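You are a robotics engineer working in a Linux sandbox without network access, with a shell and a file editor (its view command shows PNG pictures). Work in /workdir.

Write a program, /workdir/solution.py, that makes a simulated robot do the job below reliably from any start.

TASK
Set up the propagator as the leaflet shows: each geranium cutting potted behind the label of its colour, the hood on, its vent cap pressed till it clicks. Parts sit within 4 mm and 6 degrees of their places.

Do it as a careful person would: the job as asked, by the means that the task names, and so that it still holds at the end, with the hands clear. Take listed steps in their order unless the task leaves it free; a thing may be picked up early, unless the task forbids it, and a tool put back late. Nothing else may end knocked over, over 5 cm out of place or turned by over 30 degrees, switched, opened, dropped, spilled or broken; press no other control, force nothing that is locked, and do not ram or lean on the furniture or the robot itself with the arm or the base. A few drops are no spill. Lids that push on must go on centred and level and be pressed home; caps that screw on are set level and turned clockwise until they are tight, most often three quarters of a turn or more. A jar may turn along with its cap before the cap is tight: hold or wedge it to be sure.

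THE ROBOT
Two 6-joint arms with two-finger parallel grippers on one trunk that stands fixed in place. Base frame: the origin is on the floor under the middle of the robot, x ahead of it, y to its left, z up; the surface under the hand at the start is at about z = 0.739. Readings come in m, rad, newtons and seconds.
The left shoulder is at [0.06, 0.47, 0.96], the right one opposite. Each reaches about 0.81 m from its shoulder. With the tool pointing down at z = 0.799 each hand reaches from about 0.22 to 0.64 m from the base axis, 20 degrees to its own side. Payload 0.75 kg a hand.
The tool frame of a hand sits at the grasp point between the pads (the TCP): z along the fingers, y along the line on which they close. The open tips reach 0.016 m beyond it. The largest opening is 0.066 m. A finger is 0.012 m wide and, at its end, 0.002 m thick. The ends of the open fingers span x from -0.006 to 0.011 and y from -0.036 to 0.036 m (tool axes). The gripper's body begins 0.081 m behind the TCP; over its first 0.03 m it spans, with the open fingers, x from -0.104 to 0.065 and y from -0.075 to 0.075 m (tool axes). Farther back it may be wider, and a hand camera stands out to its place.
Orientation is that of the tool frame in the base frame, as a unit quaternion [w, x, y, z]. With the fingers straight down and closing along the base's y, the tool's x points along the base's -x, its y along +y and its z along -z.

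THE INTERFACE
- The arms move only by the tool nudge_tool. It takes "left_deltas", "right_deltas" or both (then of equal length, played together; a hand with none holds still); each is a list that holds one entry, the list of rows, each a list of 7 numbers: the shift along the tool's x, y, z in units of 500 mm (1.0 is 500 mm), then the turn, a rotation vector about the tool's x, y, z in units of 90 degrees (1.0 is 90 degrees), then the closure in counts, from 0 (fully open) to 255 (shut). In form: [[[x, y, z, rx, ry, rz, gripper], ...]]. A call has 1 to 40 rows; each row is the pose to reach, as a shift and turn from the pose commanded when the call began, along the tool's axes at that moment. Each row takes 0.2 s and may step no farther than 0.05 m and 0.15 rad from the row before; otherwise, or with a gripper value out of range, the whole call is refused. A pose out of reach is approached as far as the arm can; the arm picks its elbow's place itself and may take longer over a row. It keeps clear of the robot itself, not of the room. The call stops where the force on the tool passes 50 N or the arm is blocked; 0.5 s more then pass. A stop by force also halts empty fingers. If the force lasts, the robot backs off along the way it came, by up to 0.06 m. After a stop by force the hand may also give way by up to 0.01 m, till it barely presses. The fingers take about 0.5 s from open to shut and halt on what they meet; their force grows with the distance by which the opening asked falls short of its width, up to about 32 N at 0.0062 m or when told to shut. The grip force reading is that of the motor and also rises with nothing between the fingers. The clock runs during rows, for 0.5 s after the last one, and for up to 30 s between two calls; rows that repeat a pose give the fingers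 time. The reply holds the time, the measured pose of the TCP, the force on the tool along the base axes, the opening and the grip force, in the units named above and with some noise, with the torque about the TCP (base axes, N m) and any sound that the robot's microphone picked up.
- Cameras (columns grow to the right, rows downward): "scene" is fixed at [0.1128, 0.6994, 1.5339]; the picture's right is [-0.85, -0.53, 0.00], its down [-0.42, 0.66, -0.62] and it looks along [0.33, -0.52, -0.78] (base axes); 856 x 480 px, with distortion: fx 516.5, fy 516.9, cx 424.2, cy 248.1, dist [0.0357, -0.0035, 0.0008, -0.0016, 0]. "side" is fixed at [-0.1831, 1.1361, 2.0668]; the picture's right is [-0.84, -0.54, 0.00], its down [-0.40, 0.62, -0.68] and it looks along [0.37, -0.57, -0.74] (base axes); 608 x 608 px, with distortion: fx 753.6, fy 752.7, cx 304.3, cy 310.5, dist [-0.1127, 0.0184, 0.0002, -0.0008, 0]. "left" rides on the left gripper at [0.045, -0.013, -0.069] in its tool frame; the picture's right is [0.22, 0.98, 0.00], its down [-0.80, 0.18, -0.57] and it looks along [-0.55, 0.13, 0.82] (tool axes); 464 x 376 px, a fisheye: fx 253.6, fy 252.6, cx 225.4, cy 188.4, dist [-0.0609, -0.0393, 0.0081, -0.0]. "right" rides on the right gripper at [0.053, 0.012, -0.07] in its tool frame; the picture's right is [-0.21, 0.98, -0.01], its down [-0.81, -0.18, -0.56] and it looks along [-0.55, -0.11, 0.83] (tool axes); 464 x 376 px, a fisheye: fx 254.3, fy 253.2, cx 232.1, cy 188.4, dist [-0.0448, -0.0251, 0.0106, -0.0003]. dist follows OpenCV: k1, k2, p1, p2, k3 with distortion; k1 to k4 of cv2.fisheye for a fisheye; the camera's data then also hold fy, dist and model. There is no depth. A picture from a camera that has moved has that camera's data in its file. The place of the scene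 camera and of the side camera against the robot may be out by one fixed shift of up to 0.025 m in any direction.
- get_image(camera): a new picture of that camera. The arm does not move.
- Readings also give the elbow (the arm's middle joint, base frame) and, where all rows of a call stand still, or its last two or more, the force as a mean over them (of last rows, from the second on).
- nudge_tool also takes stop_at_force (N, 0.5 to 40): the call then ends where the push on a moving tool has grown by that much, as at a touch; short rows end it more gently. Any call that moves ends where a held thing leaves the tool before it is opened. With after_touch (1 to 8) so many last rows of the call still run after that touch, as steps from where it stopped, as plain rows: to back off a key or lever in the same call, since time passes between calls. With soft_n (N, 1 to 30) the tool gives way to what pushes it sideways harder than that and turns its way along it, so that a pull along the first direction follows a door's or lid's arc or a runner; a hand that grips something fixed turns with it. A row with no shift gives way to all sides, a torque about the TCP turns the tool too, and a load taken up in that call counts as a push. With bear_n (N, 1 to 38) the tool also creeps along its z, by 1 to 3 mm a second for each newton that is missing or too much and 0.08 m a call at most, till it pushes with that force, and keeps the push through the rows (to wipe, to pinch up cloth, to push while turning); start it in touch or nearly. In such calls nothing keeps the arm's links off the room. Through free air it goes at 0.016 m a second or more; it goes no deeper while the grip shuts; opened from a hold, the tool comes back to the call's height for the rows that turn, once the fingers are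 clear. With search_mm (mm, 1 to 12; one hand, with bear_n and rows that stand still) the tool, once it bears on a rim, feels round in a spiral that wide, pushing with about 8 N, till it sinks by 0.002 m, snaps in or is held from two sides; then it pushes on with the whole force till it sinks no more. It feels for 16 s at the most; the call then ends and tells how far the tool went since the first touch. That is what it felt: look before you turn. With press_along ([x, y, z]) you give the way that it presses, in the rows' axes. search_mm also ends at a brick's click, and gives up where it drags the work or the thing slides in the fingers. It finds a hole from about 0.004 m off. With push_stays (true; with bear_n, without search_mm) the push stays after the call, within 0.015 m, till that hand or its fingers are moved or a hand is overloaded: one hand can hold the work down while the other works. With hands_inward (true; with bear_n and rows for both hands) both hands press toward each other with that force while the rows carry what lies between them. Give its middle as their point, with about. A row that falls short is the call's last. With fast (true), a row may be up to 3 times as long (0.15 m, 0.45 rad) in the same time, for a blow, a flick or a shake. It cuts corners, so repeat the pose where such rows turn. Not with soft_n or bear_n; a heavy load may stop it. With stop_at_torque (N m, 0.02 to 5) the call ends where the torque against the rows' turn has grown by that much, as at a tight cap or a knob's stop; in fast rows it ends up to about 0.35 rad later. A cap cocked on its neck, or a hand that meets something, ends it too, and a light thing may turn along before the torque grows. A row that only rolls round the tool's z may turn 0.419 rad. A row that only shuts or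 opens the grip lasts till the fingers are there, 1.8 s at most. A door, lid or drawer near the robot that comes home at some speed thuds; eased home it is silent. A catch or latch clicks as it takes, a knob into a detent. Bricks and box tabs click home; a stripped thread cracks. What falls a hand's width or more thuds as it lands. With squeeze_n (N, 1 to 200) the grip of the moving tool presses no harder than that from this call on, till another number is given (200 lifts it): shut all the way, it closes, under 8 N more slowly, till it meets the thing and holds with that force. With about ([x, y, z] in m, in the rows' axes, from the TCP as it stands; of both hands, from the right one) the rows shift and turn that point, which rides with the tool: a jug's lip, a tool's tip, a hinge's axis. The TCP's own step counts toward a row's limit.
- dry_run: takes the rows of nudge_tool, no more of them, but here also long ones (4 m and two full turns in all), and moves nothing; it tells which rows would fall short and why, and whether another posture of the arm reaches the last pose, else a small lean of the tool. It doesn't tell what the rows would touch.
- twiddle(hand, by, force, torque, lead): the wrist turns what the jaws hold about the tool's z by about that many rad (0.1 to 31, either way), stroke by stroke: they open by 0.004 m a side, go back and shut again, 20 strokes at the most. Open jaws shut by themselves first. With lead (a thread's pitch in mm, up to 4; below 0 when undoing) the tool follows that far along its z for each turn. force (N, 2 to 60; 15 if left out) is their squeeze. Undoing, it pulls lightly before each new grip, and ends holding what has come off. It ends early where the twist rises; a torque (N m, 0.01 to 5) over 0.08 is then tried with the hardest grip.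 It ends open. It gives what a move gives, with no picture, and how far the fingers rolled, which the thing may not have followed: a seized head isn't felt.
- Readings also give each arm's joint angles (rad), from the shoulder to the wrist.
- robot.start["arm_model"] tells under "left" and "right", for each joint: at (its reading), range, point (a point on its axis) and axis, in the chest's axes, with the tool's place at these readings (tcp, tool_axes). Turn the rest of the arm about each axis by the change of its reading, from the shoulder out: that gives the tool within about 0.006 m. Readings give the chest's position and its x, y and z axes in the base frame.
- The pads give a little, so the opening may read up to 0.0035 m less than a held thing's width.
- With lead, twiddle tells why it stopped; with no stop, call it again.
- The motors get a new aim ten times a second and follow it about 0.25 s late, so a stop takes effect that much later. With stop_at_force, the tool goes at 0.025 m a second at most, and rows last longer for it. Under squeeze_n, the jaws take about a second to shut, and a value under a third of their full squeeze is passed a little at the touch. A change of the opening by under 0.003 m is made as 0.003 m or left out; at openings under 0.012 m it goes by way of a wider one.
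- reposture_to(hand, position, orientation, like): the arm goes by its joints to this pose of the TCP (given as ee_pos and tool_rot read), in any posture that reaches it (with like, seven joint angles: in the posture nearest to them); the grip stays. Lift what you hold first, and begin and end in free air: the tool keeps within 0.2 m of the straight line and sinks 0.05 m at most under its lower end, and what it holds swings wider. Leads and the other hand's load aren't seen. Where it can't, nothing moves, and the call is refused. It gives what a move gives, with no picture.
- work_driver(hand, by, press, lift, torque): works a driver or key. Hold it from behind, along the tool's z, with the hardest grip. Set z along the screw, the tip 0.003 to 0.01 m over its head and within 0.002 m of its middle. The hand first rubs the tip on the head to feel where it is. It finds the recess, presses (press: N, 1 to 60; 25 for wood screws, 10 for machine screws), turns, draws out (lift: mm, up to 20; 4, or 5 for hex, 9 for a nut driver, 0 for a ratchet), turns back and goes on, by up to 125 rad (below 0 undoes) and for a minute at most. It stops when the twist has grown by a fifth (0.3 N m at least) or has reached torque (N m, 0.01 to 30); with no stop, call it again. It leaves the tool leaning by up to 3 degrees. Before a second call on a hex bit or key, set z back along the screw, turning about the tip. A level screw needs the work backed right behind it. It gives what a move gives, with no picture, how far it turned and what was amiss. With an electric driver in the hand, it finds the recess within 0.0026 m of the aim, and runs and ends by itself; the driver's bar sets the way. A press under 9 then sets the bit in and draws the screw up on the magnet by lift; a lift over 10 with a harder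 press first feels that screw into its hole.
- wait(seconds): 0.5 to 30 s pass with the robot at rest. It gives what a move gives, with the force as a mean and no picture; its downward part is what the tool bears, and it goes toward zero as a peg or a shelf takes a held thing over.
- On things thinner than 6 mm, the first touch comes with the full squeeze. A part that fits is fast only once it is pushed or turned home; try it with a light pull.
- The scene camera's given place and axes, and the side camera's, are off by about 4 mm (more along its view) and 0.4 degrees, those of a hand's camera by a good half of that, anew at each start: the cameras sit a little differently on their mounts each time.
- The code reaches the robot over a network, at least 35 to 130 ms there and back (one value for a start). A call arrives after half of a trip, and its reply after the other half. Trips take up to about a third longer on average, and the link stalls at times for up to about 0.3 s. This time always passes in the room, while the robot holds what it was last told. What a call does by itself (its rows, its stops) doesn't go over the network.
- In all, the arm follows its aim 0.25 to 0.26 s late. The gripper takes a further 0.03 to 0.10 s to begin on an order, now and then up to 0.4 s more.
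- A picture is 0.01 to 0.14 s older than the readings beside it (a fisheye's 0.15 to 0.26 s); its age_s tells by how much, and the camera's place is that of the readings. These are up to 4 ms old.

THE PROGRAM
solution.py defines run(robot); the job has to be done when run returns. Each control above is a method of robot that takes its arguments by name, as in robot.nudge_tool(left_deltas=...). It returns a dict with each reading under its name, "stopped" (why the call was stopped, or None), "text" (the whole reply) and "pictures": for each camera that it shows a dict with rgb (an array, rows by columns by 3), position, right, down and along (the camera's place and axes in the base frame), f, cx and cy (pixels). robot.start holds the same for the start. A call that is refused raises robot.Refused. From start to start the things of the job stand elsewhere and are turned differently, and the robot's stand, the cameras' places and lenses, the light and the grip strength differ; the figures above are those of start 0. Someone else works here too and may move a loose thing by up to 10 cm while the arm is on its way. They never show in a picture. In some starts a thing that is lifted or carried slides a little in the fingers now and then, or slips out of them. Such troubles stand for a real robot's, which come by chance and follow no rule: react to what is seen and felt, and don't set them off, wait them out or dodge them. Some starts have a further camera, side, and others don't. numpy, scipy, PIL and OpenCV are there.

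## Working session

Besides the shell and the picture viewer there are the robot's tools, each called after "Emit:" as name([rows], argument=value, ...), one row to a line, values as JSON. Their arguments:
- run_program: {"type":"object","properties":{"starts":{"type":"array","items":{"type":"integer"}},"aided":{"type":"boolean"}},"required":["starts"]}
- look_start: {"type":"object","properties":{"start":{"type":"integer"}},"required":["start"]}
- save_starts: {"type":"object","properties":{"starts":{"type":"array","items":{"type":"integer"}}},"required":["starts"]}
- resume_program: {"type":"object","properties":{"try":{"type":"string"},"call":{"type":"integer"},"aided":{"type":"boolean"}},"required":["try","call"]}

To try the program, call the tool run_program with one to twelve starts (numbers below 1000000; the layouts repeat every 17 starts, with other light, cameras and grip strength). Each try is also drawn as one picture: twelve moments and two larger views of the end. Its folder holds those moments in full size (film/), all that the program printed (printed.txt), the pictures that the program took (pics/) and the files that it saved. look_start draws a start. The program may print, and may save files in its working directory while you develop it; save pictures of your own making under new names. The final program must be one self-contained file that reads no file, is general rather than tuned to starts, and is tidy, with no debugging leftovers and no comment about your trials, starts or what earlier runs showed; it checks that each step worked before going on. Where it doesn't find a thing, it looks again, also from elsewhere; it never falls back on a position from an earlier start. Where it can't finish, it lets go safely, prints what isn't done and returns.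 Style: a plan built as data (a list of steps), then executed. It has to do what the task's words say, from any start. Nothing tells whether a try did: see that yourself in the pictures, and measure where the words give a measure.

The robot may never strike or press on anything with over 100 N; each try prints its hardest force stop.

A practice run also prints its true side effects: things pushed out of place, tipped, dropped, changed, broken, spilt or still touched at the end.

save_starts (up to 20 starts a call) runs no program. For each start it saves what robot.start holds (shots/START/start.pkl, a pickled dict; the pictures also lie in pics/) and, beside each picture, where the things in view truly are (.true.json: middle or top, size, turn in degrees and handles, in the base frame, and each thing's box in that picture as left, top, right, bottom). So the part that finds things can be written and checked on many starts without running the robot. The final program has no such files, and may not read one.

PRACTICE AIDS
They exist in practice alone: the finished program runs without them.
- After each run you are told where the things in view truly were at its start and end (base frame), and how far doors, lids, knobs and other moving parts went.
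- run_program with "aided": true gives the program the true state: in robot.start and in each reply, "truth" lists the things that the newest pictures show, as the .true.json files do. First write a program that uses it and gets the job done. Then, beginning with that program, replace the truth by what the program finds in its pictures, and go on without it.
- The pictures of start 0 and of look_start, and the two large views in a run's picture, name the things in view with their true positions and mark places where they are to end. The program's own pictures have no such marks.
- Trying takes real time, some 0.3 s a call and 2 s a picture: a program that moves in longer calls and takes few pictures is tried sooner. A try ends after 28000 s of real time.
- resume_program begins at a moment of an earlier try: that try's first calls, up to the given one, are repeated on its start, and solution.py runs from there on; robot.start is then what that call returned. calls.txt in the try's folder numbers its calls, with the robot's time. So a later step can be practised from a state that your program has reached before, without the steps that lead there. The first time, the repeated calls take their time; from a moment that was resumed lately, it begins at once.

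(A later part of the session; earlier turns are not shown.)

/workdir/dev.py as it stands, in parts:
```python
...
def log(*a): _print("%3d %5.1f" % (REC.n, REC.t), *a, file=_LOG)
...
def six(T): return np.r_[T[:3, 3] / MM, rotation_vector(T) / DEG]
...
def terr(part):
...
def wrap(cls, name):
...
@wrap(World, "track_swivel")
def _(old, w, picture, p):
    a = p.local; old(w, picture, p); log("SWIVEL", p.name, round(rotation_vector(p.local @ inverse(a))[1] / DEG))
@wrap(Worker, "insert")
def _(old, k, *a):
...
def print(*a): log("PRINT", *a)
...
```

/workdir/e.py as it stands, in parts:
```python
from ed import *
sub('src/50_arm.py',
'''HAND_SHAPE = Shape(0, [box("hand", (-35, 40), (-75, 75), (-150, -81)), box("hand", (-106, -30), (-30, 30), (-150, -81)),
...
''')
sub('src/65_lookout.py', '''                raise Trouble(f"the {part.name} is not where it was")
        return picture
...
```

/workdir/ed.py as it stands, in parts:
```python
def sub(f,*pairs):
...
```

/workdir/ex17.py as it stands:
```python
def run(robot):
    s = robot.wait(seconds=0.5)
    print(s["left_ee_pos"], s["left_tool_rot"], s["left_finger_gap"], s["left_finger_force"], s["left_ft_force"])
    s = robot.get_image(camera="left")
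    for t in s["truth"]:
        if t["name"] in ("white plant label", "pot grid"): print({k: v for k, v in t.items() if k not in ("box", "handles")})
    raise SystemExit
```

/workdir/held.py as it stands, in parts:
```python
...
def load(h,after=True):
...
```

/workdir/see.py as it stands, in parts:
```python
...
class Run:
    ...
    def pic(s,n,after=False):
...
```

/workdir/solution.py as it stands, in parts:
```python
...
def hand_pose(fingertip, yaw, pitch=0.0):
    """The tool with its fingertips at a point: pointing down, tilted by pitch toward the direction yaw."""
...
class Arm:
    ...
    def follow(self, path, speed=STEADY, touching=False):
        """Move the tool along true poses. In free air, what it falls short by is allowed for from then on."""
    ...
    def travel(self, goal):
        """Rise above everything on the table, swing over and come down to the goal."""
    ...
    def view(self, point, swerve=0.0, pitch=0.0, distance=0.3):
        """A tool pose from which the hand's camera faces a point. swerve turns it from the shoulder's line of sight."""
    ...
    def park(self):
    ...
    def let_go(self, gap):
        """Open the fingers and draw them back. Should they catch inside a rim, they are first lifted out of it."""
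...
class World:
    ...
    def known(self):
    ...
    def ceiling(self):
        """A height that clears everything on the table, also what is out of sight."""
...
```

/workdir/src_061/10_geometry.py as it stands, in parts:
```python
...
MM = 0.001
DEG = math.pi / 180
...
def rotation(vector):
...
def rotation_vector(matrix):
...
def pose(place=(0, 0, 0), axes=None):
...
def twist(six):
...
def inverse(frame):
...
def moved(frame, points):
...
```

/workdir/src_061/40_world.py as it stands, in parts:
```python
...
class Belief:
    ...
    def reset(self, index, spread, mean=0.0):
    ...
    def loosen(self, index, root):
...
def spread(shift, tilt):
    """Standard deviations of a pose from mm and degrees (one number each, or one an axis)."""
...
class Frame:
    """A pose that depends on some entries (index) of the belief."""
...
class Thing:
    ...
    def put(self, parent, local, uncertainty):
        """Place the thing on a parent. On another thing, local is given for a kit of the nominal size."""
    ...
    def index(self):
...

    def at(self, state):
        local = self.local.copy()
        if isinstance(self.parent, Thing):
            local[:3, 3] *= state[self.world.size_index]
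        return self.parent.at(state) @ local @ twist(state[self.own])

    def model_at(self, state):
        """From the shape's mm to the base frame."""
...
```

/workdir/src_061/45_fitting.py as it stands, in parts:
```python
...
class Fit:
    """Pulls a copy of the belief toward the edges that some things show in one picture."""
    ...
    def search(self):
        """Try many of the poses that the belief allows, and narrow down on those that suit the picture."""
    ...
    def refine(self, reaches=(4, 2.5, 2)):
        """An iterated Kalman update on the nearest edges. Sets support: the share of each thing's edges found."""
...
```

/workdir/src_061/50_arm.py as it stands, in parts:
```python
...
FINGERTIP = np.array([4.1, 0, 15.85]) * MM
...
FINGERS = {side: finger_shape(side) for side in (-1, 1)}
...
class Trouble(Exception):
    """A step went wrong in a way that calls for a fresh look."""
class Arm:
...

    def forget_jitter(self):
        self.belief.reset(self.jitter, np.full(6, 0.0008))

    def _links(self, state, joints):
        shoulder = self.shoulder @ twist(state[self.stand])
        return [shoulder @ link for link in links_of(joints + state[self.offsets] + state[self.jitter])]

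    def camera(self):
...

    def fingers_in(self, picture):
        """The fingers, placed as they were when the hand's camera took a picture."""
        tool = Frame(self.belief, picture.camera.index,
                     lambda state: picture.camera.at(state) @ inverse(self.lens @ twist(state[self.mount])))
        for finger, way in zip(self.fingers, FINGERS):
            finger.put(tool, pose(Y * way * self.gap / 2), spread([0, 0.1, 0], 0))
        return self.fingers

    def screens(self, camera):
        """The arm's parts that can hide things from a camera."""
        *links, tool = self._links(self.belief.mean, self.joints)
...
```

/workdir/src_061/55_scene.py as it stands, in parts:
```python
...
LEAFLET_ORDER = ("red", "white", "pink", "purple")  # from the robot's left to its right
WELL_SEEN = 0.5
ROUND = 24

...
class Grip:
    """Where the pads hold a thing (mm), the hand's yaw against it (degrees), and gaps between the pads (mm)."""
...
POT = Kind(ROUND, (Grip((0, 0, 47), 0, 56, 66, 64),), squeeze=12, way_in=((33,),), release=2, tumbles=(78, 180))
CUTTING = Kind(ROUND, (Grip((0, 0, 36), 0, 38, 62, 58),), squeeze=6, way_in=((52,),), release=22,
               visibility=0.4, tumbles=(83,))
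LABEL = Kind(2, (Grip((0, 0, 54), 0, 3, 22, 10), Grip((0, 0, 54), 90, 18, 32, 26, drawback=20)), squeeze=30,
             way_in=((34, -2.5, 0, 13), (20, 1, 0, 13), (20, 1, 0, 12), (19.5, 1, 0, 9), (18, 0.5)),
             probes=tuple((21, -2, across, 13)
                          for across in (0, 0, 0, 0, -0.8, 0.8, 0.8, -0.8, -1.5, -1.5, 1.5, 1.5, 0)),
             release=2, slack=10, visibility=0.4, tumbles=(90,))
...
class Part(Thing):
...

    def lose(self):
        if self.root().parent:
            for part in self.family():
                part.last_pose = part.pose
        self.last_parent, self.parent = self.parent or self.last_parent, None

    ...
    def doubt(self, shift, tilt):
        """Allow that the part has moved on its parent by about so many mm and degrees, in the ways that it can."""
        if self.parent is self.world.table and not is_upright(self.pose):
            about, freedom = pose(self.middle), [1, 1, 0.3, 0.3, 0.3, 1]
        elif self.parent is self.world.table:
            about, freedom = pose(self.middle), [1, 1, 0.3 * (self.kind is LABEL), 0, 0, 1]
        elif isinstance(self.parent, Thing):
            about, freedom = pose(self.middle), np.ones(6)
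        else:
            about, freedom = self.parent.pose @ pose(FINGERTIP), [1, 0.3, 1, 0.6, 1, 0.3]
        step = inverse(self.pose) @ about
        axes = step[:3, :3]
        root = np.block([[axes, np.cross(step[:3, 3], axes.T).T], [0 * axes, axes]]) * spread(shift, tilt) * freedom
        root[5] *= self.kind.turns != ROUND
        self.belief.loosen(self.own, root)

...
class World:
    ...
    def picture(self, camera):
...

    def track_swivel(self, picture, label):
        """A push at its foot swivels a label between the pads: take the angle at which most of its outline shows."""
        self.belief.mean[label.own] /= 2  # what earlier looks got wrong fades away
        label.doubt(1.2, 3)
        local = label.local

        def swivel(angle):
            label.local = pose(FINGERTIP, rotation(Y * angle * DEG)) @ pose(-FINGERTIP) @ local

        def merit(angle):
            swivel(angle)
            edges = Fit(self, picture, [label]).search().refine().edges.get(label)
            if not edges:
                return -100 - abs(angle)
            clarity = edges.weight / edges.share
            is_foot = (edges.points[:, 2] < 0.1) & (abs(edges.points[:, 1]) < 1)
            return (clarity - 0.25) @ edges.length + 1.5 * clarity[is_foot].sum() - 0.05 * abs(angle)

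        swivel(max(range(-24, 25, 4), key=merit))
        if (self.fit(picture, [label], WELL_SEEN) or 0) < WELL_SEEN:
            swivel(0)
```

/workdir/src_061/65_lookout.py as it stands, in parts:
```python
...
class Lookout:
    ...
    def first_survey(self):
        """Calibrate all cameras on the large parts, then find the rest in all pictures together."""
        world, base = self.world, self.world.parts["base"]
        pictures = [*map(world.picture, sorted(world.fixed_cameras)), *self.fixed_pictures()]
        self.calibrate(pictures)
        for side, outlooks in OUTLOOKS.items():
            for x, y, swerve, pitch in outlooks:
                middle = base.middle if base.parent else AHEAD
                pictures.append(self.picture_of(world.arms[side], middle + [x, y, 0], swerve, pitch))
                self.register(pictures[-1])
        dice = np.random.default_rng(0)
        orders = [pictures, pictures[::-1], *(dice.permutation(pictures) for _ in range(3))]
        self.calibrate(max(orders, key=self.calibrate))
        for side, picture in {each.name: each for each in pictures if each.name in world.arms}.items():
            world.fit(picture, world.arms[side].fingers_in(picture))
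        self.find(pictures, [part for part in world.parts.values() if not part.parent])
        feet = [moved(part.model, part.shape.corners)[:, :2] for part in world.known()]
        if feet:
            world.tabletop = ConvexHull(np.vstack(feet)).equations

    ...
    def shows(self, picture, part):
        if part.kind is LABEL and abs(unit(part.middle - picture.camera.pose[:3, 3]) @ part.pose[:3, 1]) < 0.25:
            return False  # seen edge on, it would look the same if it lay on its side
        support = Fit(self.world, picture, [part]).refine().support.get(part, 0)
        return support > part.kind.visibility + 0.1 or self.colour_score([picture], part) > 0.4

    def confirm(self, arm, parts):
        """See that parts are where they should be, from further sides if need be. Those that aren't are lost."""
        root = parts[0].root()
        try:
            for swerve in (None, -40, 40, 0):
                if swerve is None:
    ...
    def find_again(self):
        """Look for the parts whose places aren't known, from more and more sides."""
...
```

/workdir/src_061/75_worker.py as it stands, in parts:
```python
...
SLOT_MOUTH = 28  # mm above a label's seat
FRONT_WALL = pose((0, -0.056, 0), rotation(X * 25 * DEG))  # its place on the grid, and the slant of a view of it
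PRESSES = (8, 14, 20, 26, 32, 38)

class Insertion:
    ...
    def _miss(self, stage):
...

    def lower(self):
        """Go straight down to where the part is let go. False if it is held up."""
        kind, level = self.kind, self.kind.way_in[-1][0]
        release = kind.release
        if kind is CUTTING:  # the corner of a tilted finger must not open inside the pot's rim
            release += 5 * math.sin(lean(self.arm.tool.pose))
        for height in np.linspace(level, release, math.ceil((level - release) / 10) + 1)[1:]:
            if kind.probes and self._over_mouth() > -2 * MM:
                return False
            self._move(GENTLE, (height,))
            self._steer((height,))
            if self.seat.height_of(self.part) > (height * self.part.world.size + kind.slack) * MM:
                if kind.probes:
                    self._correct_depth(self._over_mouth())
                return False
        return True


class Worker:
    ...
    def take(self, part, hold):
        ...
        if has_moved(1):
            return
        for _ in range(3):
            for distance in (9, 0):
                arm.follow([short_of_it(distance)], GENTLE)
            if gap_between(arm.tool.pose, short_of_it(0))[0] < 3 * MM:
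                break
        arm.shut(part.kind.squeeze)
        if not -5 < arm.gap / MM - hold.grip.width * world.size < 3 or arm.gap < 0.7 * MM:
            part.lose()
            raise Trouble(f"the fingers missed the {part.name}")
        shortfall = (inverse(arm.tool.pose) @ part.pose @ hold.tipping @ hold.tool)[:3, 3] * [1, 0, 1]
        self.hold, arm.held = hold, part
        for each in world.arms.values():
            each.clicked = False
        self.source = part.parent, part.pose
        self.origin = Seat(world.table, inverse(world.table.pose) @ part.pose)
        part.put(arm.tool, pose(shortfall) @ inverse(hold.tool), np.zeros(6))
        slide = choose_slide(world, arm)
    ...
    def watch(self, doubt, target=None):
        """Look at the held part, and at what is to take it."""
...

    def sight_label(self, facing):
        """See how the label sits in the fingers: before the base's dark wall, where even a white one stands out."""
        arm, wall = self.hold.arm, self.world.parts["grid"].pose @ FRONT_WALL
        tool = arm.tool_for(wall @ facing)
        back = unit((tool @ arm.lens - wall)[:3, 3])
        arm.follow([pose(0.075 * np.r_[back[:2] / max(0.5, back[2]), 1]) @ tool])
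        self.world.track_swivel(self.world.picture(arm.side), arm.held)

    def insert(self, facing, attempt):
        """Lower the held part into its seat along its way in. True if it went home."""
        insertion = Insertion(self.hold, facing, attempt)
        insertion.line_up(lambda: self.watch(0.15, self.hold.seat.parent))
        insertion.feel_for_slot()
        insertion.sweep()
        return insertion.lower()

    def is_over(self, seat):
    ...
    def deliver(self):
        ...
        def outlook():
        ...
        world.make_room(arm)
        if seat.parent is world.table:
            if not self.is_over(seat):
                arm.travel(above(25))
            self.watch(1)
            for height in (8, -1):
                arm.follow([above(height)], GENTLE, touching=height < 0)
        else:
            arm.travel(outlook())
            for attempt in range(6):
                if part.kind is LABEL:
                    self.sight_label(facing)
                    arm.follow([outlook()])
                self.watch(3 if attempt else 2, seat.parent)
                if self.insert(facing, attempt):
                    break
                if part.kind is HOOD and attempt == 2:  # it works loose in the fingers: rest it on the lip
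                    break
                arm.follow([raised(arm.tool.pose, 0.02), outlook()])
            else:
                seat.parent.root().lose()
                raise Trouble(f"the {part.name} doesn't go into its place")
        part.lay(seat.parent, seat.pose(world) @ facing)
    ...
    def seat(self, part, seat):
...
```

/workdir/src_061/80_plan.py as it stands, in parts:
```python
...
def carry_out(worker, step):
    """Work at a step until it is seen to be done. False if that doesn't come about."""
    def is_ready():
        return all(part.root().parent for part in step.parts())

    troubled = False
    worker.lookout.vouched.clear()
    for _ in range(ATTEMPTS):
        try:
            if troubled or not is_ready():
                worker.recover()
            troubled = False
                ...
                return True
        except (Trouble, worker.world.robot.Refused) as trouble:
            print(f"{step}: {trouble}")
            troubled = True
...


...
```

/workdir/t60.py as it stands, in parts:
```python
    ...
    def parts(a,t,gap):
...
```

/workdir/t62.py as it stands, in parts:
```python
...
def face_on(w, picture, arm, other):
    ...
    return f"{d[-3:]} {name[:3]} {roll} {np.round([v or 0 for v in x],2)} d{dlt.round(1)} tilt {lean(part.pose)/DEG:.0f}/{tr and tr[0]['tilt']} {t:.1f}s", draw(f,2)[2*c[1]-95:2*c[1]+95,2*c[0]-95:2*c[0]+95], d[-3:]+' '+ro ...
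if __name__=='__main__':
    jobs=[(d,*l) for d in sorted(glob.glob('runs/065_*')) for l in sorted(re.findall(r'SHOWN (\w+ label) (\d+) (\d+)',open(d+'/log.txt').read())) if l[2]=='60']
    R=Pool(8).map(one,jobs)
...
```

View /workdir/v/a.png

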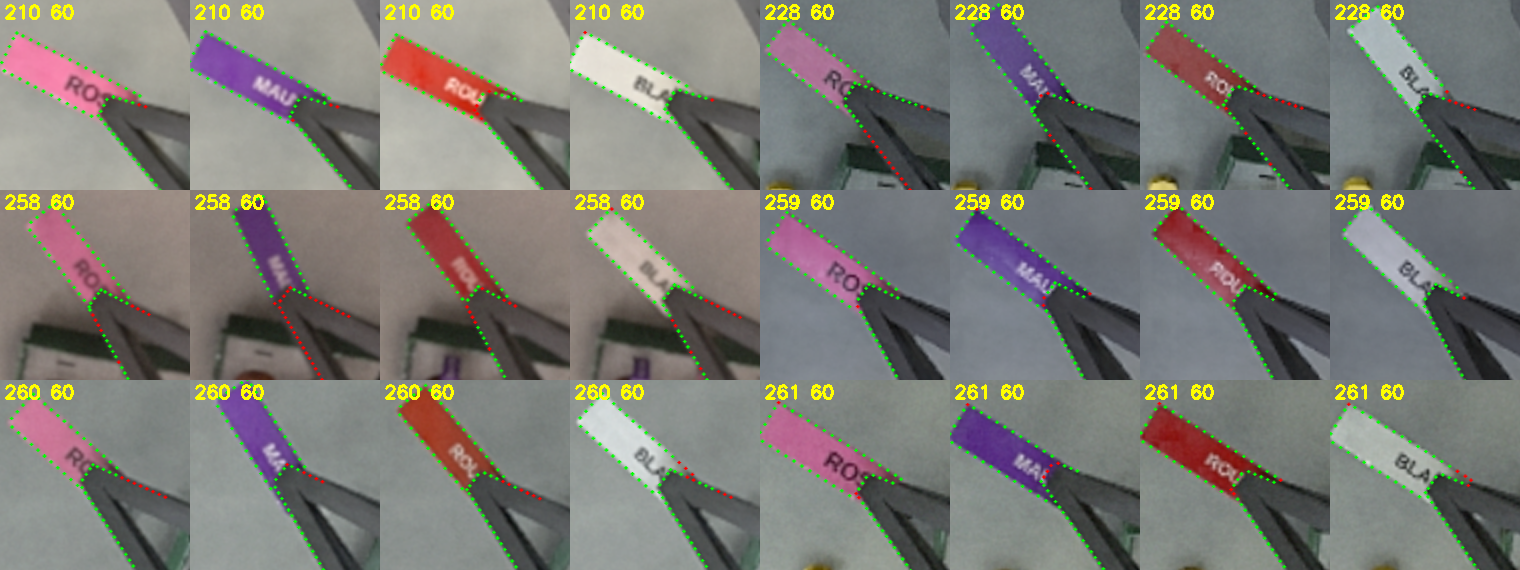

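```bash
cd /workdir && cat > t63.py <<'E'
from t62 import *
def two(job):
    d,name,n,roll=job; n=int(n)
    r=Run(d[5:]); p=r.pic(n); w=r.w; part=w.parts[name]; arm,=[a for a in w.arms.values() if a.held]; other=w.arms[p.name]
    rel=lambda: moved(inverse(arm.tool.pose),part.middle)
    axes=(inverse(arm.tool.pose)@part.pose)[:3,:3]
    prior=rel(); face_on(w,p,arm,other); face=rel()
    T=[];own=None
    for k in range(n+3,n+6):
        if k not in r.d['snaps']: break
        r.pic(k,True)
        if arm.held is not part: break
        t={x['name']:np.array(x['centre']) for x in r.truths[k-1]}
        nm=name.replace(' ',' plant ')
        if nm in t and 'pot grid' in t: T.append(moved(inverse(arm.tool.pose),t[nm]-t['pot grid']+w.parts['grid'].middle)); own=rel()
    if not T: return np.full(9,np.nan)
    T=np.mean(T,0)
    return np.r_[(prior-T)@axes,(face-T)@axes,(own-T)@axes]/MM
if __name__=='__main__':
    jobs=[(d,*l) for d in sorted(glob.glob('runs/065_*')) for l in sorted(re.findall(r'SHOWN (\w+ label) (\d+) (\d+)',open(d+'/log.txt').read())) if l[2]=='60']
    R=np.array(Pool(2).map(two,jobs)); np.set_printoptions(precision=1)
    print(R[:,[0,2,3,5,6,8]].T); print('mean',np.nanmean(R,0),'sd',np.nanstd(R,0))
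E
python t63.py
```

```text
[[ 1.2  1.4  0.4 -0.5  0.7 -1.8  0.1 -0.8  1.9  1.2  0.4  0.7 -0.8 -0.5 -1.1  0.2 -0.5 -2.   0.1  0.   0.9  1.8 -0.2 -0.4]
 [ 0.9  1.1  0.  -0.4 -1.6 -1.  -1.5 -0.3 -0.5 -1.2 -1.8 -0.5 -0.3  0.9 -0.8 -0.8  0.  -0.4 -0.2  0.3  0.6  1.2  0.6  1.1]
 [-0.2 -0.6  0.  -1.1  0.4  0.3  1.   1.2  0.   0.8 -0.5 -0.1  0.7 -1.6  0.3  0.4  0.4 -0.7 -0.2 -0.4  0.1  1.3 -0.4 -0.6]
 [ 0.  -0.1  2.   0.3 -0.5  1.   0.4  1.2  0.4 -1.8  0.2  0.5  0.5  2.5  0.8 -0.   0.9 -0.4  0.2  1.   1.5  4.   2.6  1.4]
 [ 0.3  0.4 -3.4 -0.8  0.1 -1.1 -0.   0.1  1.6  0.9  1.   0.6 -0.4 -0.3 -0.8  0.7 -0.3 -0.6  0.4  0.2  0.6  1.3  0.2 -0.6]
 [ 0.9  1.   2.2 -0.4 -1.6 -1.2 -1.5  1.1 -0.4 -1.1 -1.9 -0.5 -0.3  0.9 -0.9 -0.5 -0.1 -0.2 -0.   1.5  0.5  1.1  0.6  1.1]]
mean [ 0.1 -0.1 -0.2  0.  -0.   0.8  0.  -0.1  0. ] sd [1.  0.6 0.9 0.7 0.6 1.2 1.  0.6 1.1]
```

```bash
cd /workdir && python - <<'E'
import glob,pickle,re,numpy as np,collections
W=dict(grid=20,pot=56,cutting=38,label=3,hood=49,cap=31); D=collections.defaultdict(list); G=[]
for d in sorted(glob.glob('runs/05[0-9]_*')+glob.glob('runs/06[0-5]_*')):
    try: k=pickle.load(open(d+'/dev.pkl','rb'))['checks']['seat grid']['mean'][0]
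    except Exception: continue
    for l in open(d+'/log.txt'):
        m=re.search(r'ROUTE (?:\w+ )?(grid|pot|cutting|label|hood|cap) ',l)
        if m: n=m[1]
        if 'shut gap' in l:
            g=float(l.split()[-1])
            if g>.5: D[n].append(g-W[n]*k)
            if n=='label': G.append(g)
np.set_printoptions(precision=1,suppress=True)
for n,v in D.items(): v=np.sort(v); print(n,len(v),v[:4],np.median(v).round(1),v[-5:])
print(np.sort(G)[:8])
E
python - <<'E'
from ed import sub
sub('src/50_arm.py','''    def forget_jitter(self):
        self.belief.reset(self.jitter, np.full(6, 0.0008))
''','''    def forget_jitter(self):
        self.belief.reset(self.jitter, np.full(6, 0.0008))

    def doubt(self, angle):
        """Allow that, for the moment, each joint is off by about so many more degrees."""
        self.belief.loosen(self.jitter, np.eye(6) * angle * DEG)
''','''    def fingers_in(self, picture):
        """The fingers, placed as they were when the hand's camera took a picture."""
        tool = Frame(self.belief, picture.camera.index,
                     lambda state: picture.camera.at(state) @ inverse(self.lens @ twist(state[self.mount])))
        for finger, way in zip(self.fingers, FINGERS):
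            finger.put(tool, pose(Y * way * self.gap / 2), spread([0, 0.1, 0], 0))
        return self.fingers
''','''    def fingers_in(self, picture):
        """The fingers, placed as they were in a picture: any one of the hand's own camera, or a fresh one."""
        tool = self.tool
        if picture.name == self.side:
            tool = Frame(self.belief, picture.camera.index,
                         lambda state: picture.camera.at(state) @ inverse(self.lens @ twist(state[self.mount])))
        for finger, way in zip(self.fingers, FINGERS):
            finger.put(tool, pose(Y * way * self.gap / 2), spread([0, 0.1, 0], 0))
        return self.fingers
''')
s=open('src/55_scene.py').read()
a=s.index('    def track_swivel(')
open('src/55_scene.py','w').write(s[:a]+'''    def track_swivel(self, picture, holder):
        """Find how a label has swivelled between the pads, in a picture that the other hand has taken of its face."""
        label, viewer = holder.held, self.arms[picture.name]
        viewer.doubt(0.3)
        self.fit(picture, holder.fingers_in(picture), WELL_SEEN)
        viewer.doubt(0.12)
        label.doubt(1.2, 3)
        local = label.local

        def swivel(angle):
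            label.local = pose(FINGERTIP, rotation(Y * angle * DEG)) @ pose(-FINGERTIP) @ local

        def merit(angle):
            swivel(angle)
            fit = Fit(self, picture, [label]).search().refine()
            left_over = np.linalg.norm((fit.state - self.belief.mean)[label.own[3:]])
            return sum(edges.weight.sum() for edges in fit.edges.values()) - 0.5 * left_over / DEG

        swivel(max(range(-72, 73, 6), key=merit))
        if (self.fit(picture, [label], CLEARLY_SEEN) or 0) < CLEARLY_SEEN:
            swivel(0)


''')
sub('src/55_scene.py','WELL_SEEN = 0.5\n','WELL_SEEN, CLEARLY_SEEN = 0.5, 0.7  # shares of the expected edges that a picture shows\n',
'''            about, freedom = self.parent.pose @ pose(FINGERTIP), [1, 0.3, 1, 0.6, 1, 0.3]
''','''            about = self.parent.pose @ pose(FINGERTIP)
            freedom = [1, 0.15, 1, 0.15, 1, 0.15] if self.kind is LABEL else [1, 0.3, 1, 0.6, 1, 0.3]
''','''    def lose(self):
''','''    def at(self, state):
        if not self.parent:
            raise Trouble(f"the {self.name} hasn't been found")
        return super().at(state)

    def lose(self):
''','Grip((0, 0, 36), 0, 38, 62, 58)','Grip((0, 0, 36), 0, 39, 62, 58)')
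E
cat > t64.py <<'E'
from see import *
import re
from multiprocessing import Pool
def two(job):
    d,name,n,roll=job; n=int(n); r=Run(d[5:]); w=r.w; part=w.parts[name]; rng=np.random.default_rng(n); out=[]
    r.pic(n); arm,=[a for a in w.arms.values() if a.held]
    rel=lambda: moved(inverse(arm.tool.pose),part.middle)
    axes=(inverse(arm.tool.pose)@part.pose)[:3,:3]; T=[]
    for k in range(n+3,n+6):
        if k not in r.d['snaps']: break
        r.pic(k,True)
        if arm.held is not part: break
        t={x['name']:np.array(x['centre']) for x in r.truths[k-1]}; nm=name.replace(' ',' plant ')
        if nm in t and 'pot grid' in t: T.append(moved(inverse(arm.tool.pose),t[nm]-t['pot grid']+w.parts['grid'].middle))
    T=np.mean(T,0)
    for a,sh in ((0,0),(8,2),(25,2),(60,3)):
        p=r.pic(n); part.local=pose(FINGERTIP+rng.choice([-1,1],3)*[sh,0,sh]*MM,rotation(Y*a*rng.choice([-1,1])*DEG))@pose(-FINGERTIP)@part.local
        w.track_swivel(p,arm)
        out.append([*((rel()-T)@axes/MM),rotation_vector(pose((0,0,0),axes.T@(inverse(arm.tool.pose)@part.pose)[:3,:3]))[1]/DEG])
    return out
if __name__=='__main__':
    jobs=[(d,*l) for d in sorted(glob.glob('runs/065_*')) for l in sorted(re.findall(r'SHOWN (\w+ label) (\d+) (\d+)',open(d+'/log.txt').read())) if l[2]=='60']
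    R=np.array(Pool(2).map(two,jobs)); np.set_printoptions(precision=1)
    for k in range(4): print('mean',R[:,k].mean(0),'sd',R[:,k].std(0),'max',abs(R[:,k]).max(0))
E
python t64.py
```

```text
grid 45 [-2.1 -2.  -1.9 -1.9] -1.6 [-1.4 -1.4 -1.4 -1.3 -1.2]
pot 177 [-2.4 -2.3 -2.2 -2.2] -0.7 [-0.  -0.   0.1  0.1  0.2]
cutting 207 [-0.   0.1  0.1  0.1] 0.9 [2.1 2.1 2.3 2.5 2.7]
label 153 [-1.4 -1.4 -1.4 -1.4] -1.1 [-0.8 -0.8 -0.2 -0.2 13.5]
cap 39 [-1.1 -1.1 -1.  -1. ] -0.8 [-0.7 -0.6 -0.6 -0.6 -0.4]
hood 29 [-0.3 -0.2 -0.1 -0.1] 0.3 [2.3 2.7 2.7 2.7 2.8]
[1.4 1.4 1.4 1.4 1.4 1.4 1.4 1.4]
mean [ 0.  -0.1  0.4  0.1] sd [0.6 0.6 0.9 0.3] max [1.4 2.2 2.7 1.3]
mean [-0.2 -0.1  0.4  0.1] sd [1.3 0.6 1.1 0.4] max [2.4 2.2 2.  1.5]
mean [ 0.7 -0.1  0.3  0.2] sd [1.2 0.6 1.8 0.4] max [2.2 2.2 4.3 1.5]
mean [ 0.2 -0.1  0.4  0.2] sd [1.9 0.6 1.6 0.4] max [3.7 2.1 3.5 1.7]
```

```bash
cd /workdir && python - <<'E'
from ed import sub
s=open('src/75_worker.py').read()
a=s.index('    def sight_label('); b=s.index('    def insert(')
s=s[:a]+'''    def show_label(self):
        """Hold the label up to the other hand's camera: its own sees it edge on, and can't tell how it leans."""
        world, holder = self.world, self.hold.arm
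        viewer, = (arm for arm in world.arms.values() if arm is not holder)
        spot = np.r_[MEETING_POINT, world.ceiling() + 0.055]
        x, y, _ = spot - holder.shoulder[:3, 3]
        face_up = rotation(Z * math.atan2(y, x)) @ rotation(X * viewer.outward * 60 * DEG)
        holder.travel(pose(spot, face_up) @ hand_pose((0, 0, 0), 0, 45 * DEG))
        viewer.travel(viewer.view(holder.held.middle, viewer.outward * 40 * DEG, -5 * DEG, 0.22))
        world.track_swivel(world.picture(viewer.side), holder)
        viewer.park()

'''+s[b:]
open('src/75_worker.py','w').write(s)
sub('src/75_worker.py','''FRONT_WALL = pose((0, -0.056, 0), rotation(X * 25 * DEG))  # its place on the grid, and the slant of a view of it
''','''ADRIFT = 7 * MM  # so far from its slot, a label's foot can't be in it: it has swivelled and shoves the base
MEETING_POINT = (0.28, 0)  # where one hand shows a label to the other
''',
'''        if not -5 < arm.gap / MM - hold.grip.width * world.size < 3 or arm.gap < 0.7 * MM:
            part.lose()
''','''        if abs(arm.gap / MM - hold.grip.width * world.size) > 5 or arm.gap < 0.7 * MM:
            part.lose()
            arm.let_go(hold.grip.opening * MM)
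''',
'''    def lower(self):
''','''    def lower(self, look):
''',
'''                return False
        return True


class Worker''','''                return False
            if kind.probes:
                look()
                if math.hypot(*self._miss((height,))[:2]) > ADRIFT:
                    return False
        return True


class Worker''',
'''        return insertion.lower()
''','''        return insertion.lower(lambda: self.watch(3, self.hold.seat.parent))
''',
'''            arm.travel(outlook())
            for attempt in range(6):
                if part.kind is LABEL:
                    self.sight_label(facing)
                    arm.follow([outlook()])
''','''            for attempt in range(6):
                if part.kind is LABEL:
                    self.show_label()
                if part.kind is LABEL or not attempt:
                    arm.travel(outlook())
''')
sub('src/65_lookout.py','''        feet = [moved''','''        if len(world.known()) < len(world.parts):
            self.find_again()
        feet = [moved''')
sub('src/80_plan.py','''        except (Trouble, worker.world.robot.Refused) as trouble:
''','''        except Exception as trouble:  # a refused call or a failed reckoning, too, calls for a fresh look
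''')
sub('dev.py','''def _(old, w, picture, p):
    a = p.local; old(w, picture, p); log("SWIVEL", p.name, round(rotation_vector(p.local @ inverse(a))[1] / DEG))
''','''def _(old, w, picture, arm):
    p = arm.held; g = pose((0, 0, .054)); a = inverse(arm.tool.pose) @ p.pose @ g; old(w, picture, arm); log("SWIVEL", p.name, six(inverse(a) @ inverse(arm.tool.pose) @ p.pose @ g)[[0, 2, 4]], terr(p))
@wrap(Insertion, "lower")
def _(old, i, look):
    def l():
        look(); log("ADRIFT", i.part.name, i._miss((0,)) / MM)
    return old(i, l)
''')
E
sed -n '/def lower/,/^class Worker/p' src/75_worker.py; sh mk.sh; python -c "import ast;ast.parse(open('solution.py').read())"
```

```text
    def lower(self, look):
        """Go straight down to where the part is let go. False if it is held up."""
        kind, level = self.kind, self.kind.way_in[-1][0]
        release = kind.release
        if kind is CUTTING:  # the corner of a tilted finger must not open inside the pot's rim
            release += 5 * math.sin(lean(self.arm.tool.pose))
        for height in np.linspace(level, release, math.ceil((level - release) / 10) + 1)[1:]:
            if kind.probes and self._over_mouth() > -2 * MM:
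                return False
            self._move(GENTLE, (height,))
            self._steer((height,))
            if self.seat.height_of(self.part) > (height * self.part.world.size + kind.slack) * MM:
                if kind.probes:
                    self._correct_depth(self._over_mouth())
                return False
            if kind.probes:
                look()
                if math.hypot(*self._miss((height,))[:2]) > ADRIFT:
                    return False
        return True


class Worker:
```

Emit:
run_program(starts=[270,271,275,252,210,228], aided=true)

```text
start 270: the program ran to its end; ended at 1125 s after 596 calls; force stops 0; side effects: none; picture: runs/073_start270/film.png
truly, at the start (base frame, m): propagator base middle [0.488, 0.087, 0.768], turned 95.0 degrees; pot grid middle [0.334, 0.103, 0.749], turned -89.0 degrees; clay pot middle [0.316, 0.305, 0.771], turned -75.0 degrees; red geranium cutting middle [0.384, -0.209, 0.794], turned -177.0 degrees; red plant label middle [0.549, 0.495, 0.781], turned -72.0 degrees; clay pot middle [0.354, 0.438, 0.771], turned -89.0 degrees; white geranium cutting middle [0.543, -0.199, 0.794], turned -89.0 degrees; white plant label middle [0.576, 0.412, 0.781], turned 106.0 degrees; clay pot middle [0.443, 0.357, 0.771], turned -86.0 degrees; pink geranium cutting middle [0.372, -0.084, 0.794], turned 138.0 degrees; pink plant label middle [0.604, 0.363, 0.781], turned -73.0 degrees; clay pot middle [0.483, 0.458, 0.771], turned -89.0 degrees; purple geranium cutting middle [0.485, -0.109, 0.794], turned -101.0 degrees; purple plant label middle [0.596, 0.437, 0.781], turned 112.0 degrees; clear hood middle [0.652, 0.129, 0.801], turned -85.0 degrees; vent cap middle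 [0.651, -0.135, 0.754], turned -95.0 degrees
truly, at the end (base frame, m): propagator base middle [0.48, 0.085, 0.768], turned 93.0 degrees; pot grid middle [0.48, 0.085, 0.776], turned -87.0 degrees; clay pot middle [0.49, 0.118, 0.778], turned -42.0 degrees; red geranium cutting middle [0.484, 0.186, 0.806], turned -167.0 degrees; red plant label middle [0.437, 0.181, 0.783], turned -87.0 degrees; clay pot middle [0.486, 0.184, 0.778], turned -144.0 degrees; white geranium cutting middle [0.489, 0.118, 0.806], turned -46.0 degrees; white plant label middle [0.441, 0.115, 0.783], turned 93.0 degrees; clay pot middle [0.497, -0.013, 0.778], turned -159.0 degrees; pink geranium cutting middle [0.495, 0.05, 0.806], turned 152.0 degrees; pink plant label middle [0.446, 0.051, 0.783], turned -87.0 degrees; clay pot middle [0.494, 0.053, 0.778], turned -158.0 degrees; purple geranium cutting middle [0.497, -0.014, 0.806], turned -123.0 degrees; purple plant label middle [0.449, -0.016, 0.783], turned 93.0 degrees; clear hood middle [0.479, 0.084, 0.84], turned -87.0 degrees; vent cap middle [0.484, -0.003, 0.883], turned -75.0 degrees

start 271: the program ran to its end; ended at 1052 s after 567 calls; force stops 0; side effects: none; picture: runs/073_start271/film.png
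truly, at the start (base frame, m): propagator base middle [0.465, 0.279, 0.758], turned -87.0 degrees; pot grid middle [0.329, 0.276, 0.739], turned -91.0 degrees; clay pot middle [0.259, 0.513, 0.761], turned -116.0 degrees; red geranium cutting middle [0.447, 0.05, 0.785], turned -64.0 degrees; red plant label middle [0.587, 0.574, 0.771], turned -73.0 degrees; clay pot middle [0.306, 0.613, 0.761], turned -84.0 degrees; white geranium cutting middle [0.492, -0.059, 0.785], turned 46.0 degrees; white plant label middle [0.607, 0.665, 0.771], turned 96.0 degrees; clay pot middle [0.425, 0.513, 0.761], turned -88.0 degrees; pink geranium cutting middle [0.367, 0.084, 0.785], turned -124.0 degrees; pink plant label middle [0.58, 0.627, 0.771], turned -84.0 degrees; clay pot middle [0.451, 0.592, 0.761], turned -101.0 degrees; purple geranium cutting middle [0.332, -0.05, 0.785], turned -113.0 degrees; purple plant label middle [0.588, 0.525, 0.771], turned -99.0 degrees; clear hood middle [0.606, 0.293, 0.792], turned -86.0 degrees; vent cap middle [0.597, 0.077, 0.744], turned -53.0 degrees
truly, at the end (base frame, m): propagator base middle [0.465, 0.279, 0.758], turned -88.0 degrees; pot grid middle [0.465, 0.279, 0.767], turned -88.0 degrees; clay pot middle [0.473, 0.379, 0.769], turned -81.0 degrees; red geranium cutting middle [0.472, 0.379, 0.797], turned -61.0 degrees; red plant label middle [0.424, 0.378, 0.774], turned 92.0 degrees; clay pot middle [0.48, 0.179, 0.769], turned -157.0 degrees; white geranium cutting middle [0.476, 0.312, 0.797], turned -177.0 degrees; white plant label middle [0.427, 0.311, 0.774], turned -88.0 degrees; clay pot middle [0.475, 0.312, 0.769], turned -57.0 degrees; pink geranium cutting middle [0.479, 0.245, 0.797], turned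 -94.0 degrees; pink plant label middle [0.43, 0.244, 0.774], turned 92.0 degrees; clay pot middle [0.478, 0.246, 0.769], turned 158.0 degrees; purple geranium cutting middle [0.482, 0.179, 0.797], turned -7.0 degrees; purple plant label middle [0.433, 0.177, 0.774], turned 92.0 degrees; clear hood middle [0.463, 0.28, 0.831], turned -88.0 degrees; vent cap middle [0.466, 0.191, 0.875], turned -5.0 degrees

start 275: the program ran to its end; ended at 1225 s after 620 calls; force stops 0; side effects: none; picture: runs/073_start275/film.png
truly, at the start (base frame, m): propagator base middle [0.501, 0.128, 0.769], turned -86.0 degrees; pot grid middle [0.356, 0.111, 0.75], turned -91.0 degrees; clay pot middle [0.33, 0.309, 0.772], turned -77.0 degrees; red geranium cutting middle [0.485, -0.154, 0.795], turned -123.0 degrees; red plant label middle [0.605, 0.401, 0.782], turned -133.0 degrees; clay pot middle [0.325, 0.464, 0.772], turned -55.0 degrees; white geranium cutting middle [0.424, -0.177, 0.795], turned -61.0 degrees; white plant label middle [0.535, 0.327, 0.782], turned 51.0 degrees; clay pot middle [0.459, 0.365, 0.772], turned -165.0 degrees; pink geranium cutting middle [0.434, -0.094, 0.795], turned -73.0 degrees; pink plant label middle [0.556, 0.372, 0.782], turned -123.0 degrees; clay pot middle [0.43, 0.452, 0.772], turned -85.0 degrees; purple geranium cutting middle [0.344, -0.085, 0.795], turned -105.0 degrees; purple plant label middle [0.627, 0.437, 0.782], turned 62.0 degrees; clear hood middle [0.652, 0.111, 0.802], turned -86.0 degrees; vent cap middle [0.632, -0.142, 0.755], turned -84.0 degrees
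truly, at the end (base frame, m): propagator base middle [0.497, 0.138, 0.769], turned -87.0 degrees; pot grid middle [0.498, 0.137, 0.778], turned -87.0 degrees; clay pot middle [0.507, 0.171, 0.779], turned -133.0 degrees; red geranium cutting middle [0.501, 0.239, 0.807], turned 180.0 degrees; red plant label middle [0.457, 0.235, 0.784], turned 93.0 degrees; clay pot middle [0.514, 0.039, 0.779], turned 41.0 degrees; white geranium cutting middle [0.504, 0.172, 0.807], turned -57.0 degrees; white plant label middle [0.459, 0.168, 0.784], turned -86.0 degrees; clay pot middle [0.503, 0.237, 0.779], turned 155.0 degrees; pink geranium cutting middle [0.508, 0.107, 0.807], turned 22.0 degrees; pink plant label middle [0.463, 0.103, 0.784], turned 93.0 degrees; clay pot middle [0.51, 0.105, 0.779], turned -82.0 degrees; purple geranium cutting middle [0.517, 0.039, 0.807], turned -71.0 degrees; purple plant label middle [0.467, 0.037, 0.784], turned -87.0 degrees; clear hood middle [0.496, 0.138, 0.841], turned -87.0 degrees; vent cap middle [0.501, 0.051, 0.885], turned -83.0 degrees

start 252: the program ran to its end; ended at 1334 s after 653 calls; force stops 0; side effects: none; picture: runs/073_start252/film.png
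truly, at the start (base frame, m): propagator base middle [0.539, 0.075, 0.765], turned -95.0 degrees; pot grid middle [0.385, 0.098, 0.746], turned -97.0 degrees; clay pot middle [0.366, 0.317, 0.767], turned -80.0 degrees; red geranium cutting middle [0.498, -0.181, 0.791], turned -86.0 degrees; red plant label middle [0.621, 0.424, 0.777], turned -121.0 degrees; clay pot middle [0.422, 0.484, 0.767], turned -57.0 degrees; white geranium cutting middle [0.329, -0.115, 0.791], turned -112.0 degrees; white plant label middle [0.608, 0.365, 0.777], turned 74.0 degrees; clay pot middle [0.495, 0.292, 0.767], turned -91.0 degrees; pink geranium cutting middle [0.449, -0.115, 0.791], turned -119.0 degrees; pink plant label middle [0.559, 0.303, 0.777], turned -95.0 degrees; clay pot middle [0.517, 0.365, 0.767], turned -97.0 degrees; purple geranium cutting middle [0.379, -0.169, 0.791], turned -97.0 degrees; purple plant label middle [0.595, 0.337, 0.777], turned 77.0 degrees; clear hood middle [0.708, 0.061, 0.798], turned -100.0 degrees; vent cap middle [0.556, -0.212, 0.751], turned -136.0 degrees
truly, at the end (base frame, m): propagator base middle [0.528, 0.073, 0.765], turned -97.0 degrees; pot grid middle [0.528, 0.072, 0.773], turned -97.0 degrees; clay pot middle [0.544, 0.105, 0.775], turned 48.0 degrees; red geranium cutting middle [0.549, 0.171, 0.803], turned -102.0 degrees; red plant label middle [0.505, 0.176, 0.78], turned 83.0 degrees; clay pot middle [0.553, 0.171, 0.775], turned 69.0 degrees; white geranium cutting middle [0.545, 0.105, 0.803], turned -144.0 degrees; white plant label middle [0.496, 0.11, 0.78], turned -97.0 degrees; clay pot middle [0.536, 0.038, 0.775], turned -84.0 degrees; pink geranium cutting middle [0.537, 0.037, 0.803], turned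 163.0 degrees; pink plant label middle [0.489, 0.043, 0.78], turned -97.0 degrees; clay pot middle [0.527, -0.027, 0.775], turned -57.0 degrees; purple geranium cutting middle [0.526, -0.03, 0.803], turned 167.0 degrees; purple plant label middle [0.48, -0.022, 0.78], turned 83.0 degrees; clear hood middle [0.53, 0.074, 0.837], turned -97.0 degrees; vent cap middle [0.519, -0.013, 0.881], turned -98.0 degrees

start 210: the program ran to its end; ended at 1061 s after 570 calls; force stops 0; side effects: none; picture: runs/073_start210/film.png
truly, at the start (base frame, m): propagator base middle [0.47, 0.285, 0.759], turned -75.0 degrees; pot grid middle [0.337, 0.275, 0.74], turned 102.0 degrees; clay pot middle [0.337, 0.467, 0.762], turned -82.0 degrees; red geranium cutting middle [0.473, 0.032, 0.786], turned -52.0 degrees; red plant label middle [0.551, 0.568, 0.772], turned 81.0 degrees; clay pot middle [0.302, 0.648, 0.762], turned -80.0 degrees; white geranium cutting middle [0.367, 0.056, 0.786], turned -60.0 degrees; white plant label middle [0.495, 0.483, 0.772], turned -113.0 degrees; clay pot middle [0.423, 0.485, 0.762], turned -82.0 degrees; pink geranium cutting middle [0.378, -0.063, 0.786], turned -99.0 degrees; pink plant label middle [0.535, 0.524, 0.772], turned -98.0 degrees; clay pot middle [0.409, 0.609, 0.762], turned -103.0 degrees; purple geranium cutting middle [0.43, -0.025, 0.786], turned 119.0 degrees; purple plant label middle [0.55, 0.623, 0.772], turned -106.0 degrees; clear hood middle [0.651, 0.223, 0.793], turned -75.0 degrees; vent cap middle [0.566, 0.036, 0.745], turned -113.0 degrees
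truly, at the end (base frame, m): propagator base middle [0.465, 0.288, 0.759], turned -76.0 degrees; pot grid middle [0.466, 0.288, 0.768], turned -76.0 degrees; clay pot middle [0.453, 0.389, 0.77], turned -115.0 degrees; red geranium cutting middle [0.455, 0.393, 0.798], turned 145.0 degrees; red plant label middle [0.406, 0.378, 0.775], turned -76.0 degrees; clay pot middle [0.469, 0.324, 0.77], turned -141.0 degrees; white geranium cutting middle [0.468, 0.325, 0.798], turned -73.0 degrees; white plant label middle [0.423, 0.312, 0.775], turned 104.0 degrees; clay pot middle [0.485, 0.258, 0.77], turned -85.0 degrees; pink geranium cutting middle [0.483, 0.259, 0.798], turned -7.0 degrees; pink plant label middle [0.439, 0.247, 0.775], turned 103.0 degrees; clay pot middle [0.501, 0.193, 0.77], turned -151.0 degrees; purple geranium cutting middle [0.502, 0.19, 0.798], turned -151.0 degrees; purple plant label middle [0.455, 0.181, 0.775], turned 103.0 degrees; clear hood middle [0.464, 0.289, 0.832], turned -76.0 degrees; vent cap middle [0.485, 0.203, 0.876], turned -159.0 degrees

start 228: the program ran to its end; ended at 1008 s after 525 calls; force stops 0; side effects: none; picture: runs/073_start228/film.png
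truly, at the start (base frame, m): propagator base middle [0.525, 0.184, 0.766], turned -98.0 degrees; pot grid middle [0.37, 0.246, 0.748], turned -95.0 degrees; clay pot middle [0.394, 0.457, 0.769], turned -109.0 degrees; red geranium cutting middle [0.437, -0.033, 0.792], turned -91.0 degrees; red plant label middle [0.623, 0.457, 0.778], turned 99.0 degrees; clay pot middle [0.413, 0.548, 0.769], turned -86.0 degrees; white geranium cutting middle [0.317, -0.089, 0.792], turned -104.0 degrees; white plant label middle [0.652, 0.425, 0.778], turned 103.0 degrees; clay pot middle [0.475, 0.412, 0.769], turned -104.0 degrees; pink geranium cutting middle [0.335, 0.0, 0.792], turned 158.0 degrees; pink plant label middle [0.645, 0.566, 0.778], turned 103.0 degrees; clay pot middle [0.5, 0.526, 0.769], turned -83.0 degrees; purple geranium cutting middle [0.486, -0.103, 0.792], turned -68.0 degrees; purple plant label middle [0.623, 0.508, 0.778], turned 97.0 degrees; clear hood middle [0.676, 0.164, 0.799], turned -104.0 degrees; vent cap middle [0.519, -0.005, 0.752], turned -93.0 degrees
truly, at the end (base frame, m): propagator base middle [0.523, 0.184, 0.766], turned -99.0 degrees; pot grid middle [0.524, 0.183, 0.774], turned -98.0 degrees; clay pot middle [0.54, 0.214, 0.776], turned -118.0 degrees; red geranium cutting middle [0.547, 0.279, 0.804], turned -93.0 degrees; red plant label middle [0.503, 0.285, 0.781], turned 82.0 degrees; clay pot middle [0.53, 0.15, 0.776], turned 27.0 degrees; white geranium cutting middle [0.539, 0.213, 0.804], turned -8.0 degrees; white plant label middle [0.494, 0.221, 0.781], turned -98.0 degrees; clay pot middle [0.521, 0.085, 0.776], turned -97.0 degrees; pink geranium cutting middle [0.532, 0.149, 0.804], turned 167.0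 degrees; pink plant label middle [0.484, 0.156, 0.781], turned 82.0 degrees; clay pot middle [0.549, 0.278, 0.776], turned -147.0 degrees; purple geranium cutting middle [0.522, 0.086, 0.804], turned -11.0 degrees; purple plant label middle [0.475, 0.091, 0.781], turned 82.0 degrees; clear hood middle [0.522, 0.185, 0.837], turned -99.0 degrees; vent cap middle [0.51, 0.1, 0.88], turned -86.0 degrees
```

```bash
cd /workdir; python sm.py 073; for d in runs/073_*; do echo "# $d"; grep -E "SWIVEL|ADRIFT|INSERT .* label" $d/log.txt | sed 's/  */ /g;s/^ //;s/\[ /[/g;s/ \]/]/g;s/ label//;s/ err.*tilt/ t/' | cut -d' ' -f3- | sed 's/ADRIFT [a-z]*/A/;s/INSERT [a-z]* \(.\).*/I\1/;s/SWIVEL/\n/' | tr '\n' ' ' | sed 's/   */\n/g'; echo; done
```

```text
## 073_start210 284:ins-rela | 470:relay-ca | 560:heard: snap | 570:The propagator is set up.
## 073_start228 422:relay-ca | 514:heard: snap | 525:The propagator is set up.
## 073_start252 55:ins-gr | 162:relay-recu | 458:ins-pilax3 | 638:heard: snap | 653:The propagator is set up.
## 073_start270 153:relay-recu | 200:relay-whcu | 477:ins-pila | 585:heard: snap | 596:The propagator is set up.
## 073_start271 379:ins-pula | 462:relay-ca | 557:heard: snap | 567:The propagator is set up.
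## 073_start275 157:relay-recu | 206:relay-whcu | 224:moved white cutting | 224:relay-whcu | 360:ins-pila | 609:heard: snap | 620:The propagator is set up.
# runs/073_start210

red [-0.6 0.6 -0.6] t 66/66 IF
red [0.8 0.9 7.5] t 64/64 A [1. -1.2 10.7] A [0.8 -0.8 3.6] IT
pink [-0.7 -0.3 -0.] t 69/69 A [0.5 -0.9 8.6] A [0.5 0.1 1.8] IT
white [-0.1 0.7 -0.8] t 69/69 A [-0.3 -0.3 9.3] A [-0.5 0.1 1.8] IT
purple [-0.6 0.4 -0.2] t 69/69 A [0.4 -0.1 10.1] A [0.4 -0.3 3.2] IT 
# runs/073_start228

pink [0.1 0.8 0.4] t 66/66 A [-0.5 -1. 10.4] A [1.4 -1.9 4.1] IT
red [1.2 0.5 -0.4] t 63/63 A [-1.5 0.3 8.7] A [0.2 -0.1 0.] IT
white [0.1 0.8 0.1] t 63/63 A [1. -0.5 8.8] A [0.9 -0. 2.4] IT
purple [0.4 0.5 0.6] t 62/62 A [1.1 0.2 11.4] A [0.6 0.2 2.4] IT 
# runs/073_start252

white [0.2 -0. 0.1] t 62/62 A [0.7 -1.2 10.3] A [0.1 -0.3 3.5] IT
red [-0.7 0.5 -0.1] t 62/62 A [0.7 -1.6 9.8] A [0. -0.2 3.3] IT
purple [0.2 -0.3 -0.2] t 61/61 A [-0.7 -1.6 10.3] A [-0. 0.3 1.5] IT
pink [0.5 0.4 -0.3] t 63/62 IF
pink [0.6 0.1 0.2] t 62/61 IF
pink [0.3 -0.3 -0.2] t 63/63 IF
pink [0.3 -0.3 -0.3] t 63/63 A [0.3 0.4 11.9] A [-0.2 -0. 3.9] IT 
# runs/073_start270

purple [0.4 0.8 -0.] t 61/61 A [-0.6 -1.7 8.7] A [0.9 -1. 2.8] IT
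red [0.1 0.5 0.1] t 66/66 A [0.5 0.2 9.2] A [0.4 -0.2 3.8] IT
white [0.3 0. 0.2] t 65/65 A [-0.5 -1.1 9.5] A [1. -0.7 3.4] IT
pink [-0.1 0.4 0.5] t 63/63 IF
pink [0.1 0. -0.3] t 63/63 A [0.1 -0.1 7.6] A [-0.1 1. 0.6] IT 
# runs/073_start271

pink [-0.6 0.5 -0.3] t 64/64 A [-0.7 0.5 8.] A [0.7 -0.3 0.3] IT
white [-0.1 0.2 -0.7] t 62/62 A [-0.6 0.1 9.2] A [-0.5 -0.2 1.9] IT
purple [-0.6 0.2 -0.2] t 66/67 IF
purple [0.1 0.1 3.9] t 66/66 A [0.8 -1. 10.2] A [1. -0.9 4.7] IT
red [-0.6 0.8 0.1] t 69/69 A [-1.6 -0.1 9.4] A [-0.9 0.6 1.1] IT 
# runs/073_start275

pink [-0.5 0.6 0.4] t 64/64 IF
pink [-0.6 0.1 -0.5] t 65/65 A [-0.9 0.8 7.7] A [-1. 0.8 0.1] IT
purple [-0.8 0.5 0.3] t 61/60 A [0.1 -1.1 9.8] A [-0.4 -1.2 2.5] IT
red [-0.9 0.9 0.2] t 64/64 A [-0.8 0.4 8.1] A [-0.5 -1. 1.4] IT
white [-0.5 0.2 -0.] t 69/69 A [0.7 -1.4 10.3] A [0.3 -1.7 1.5] IT 
```

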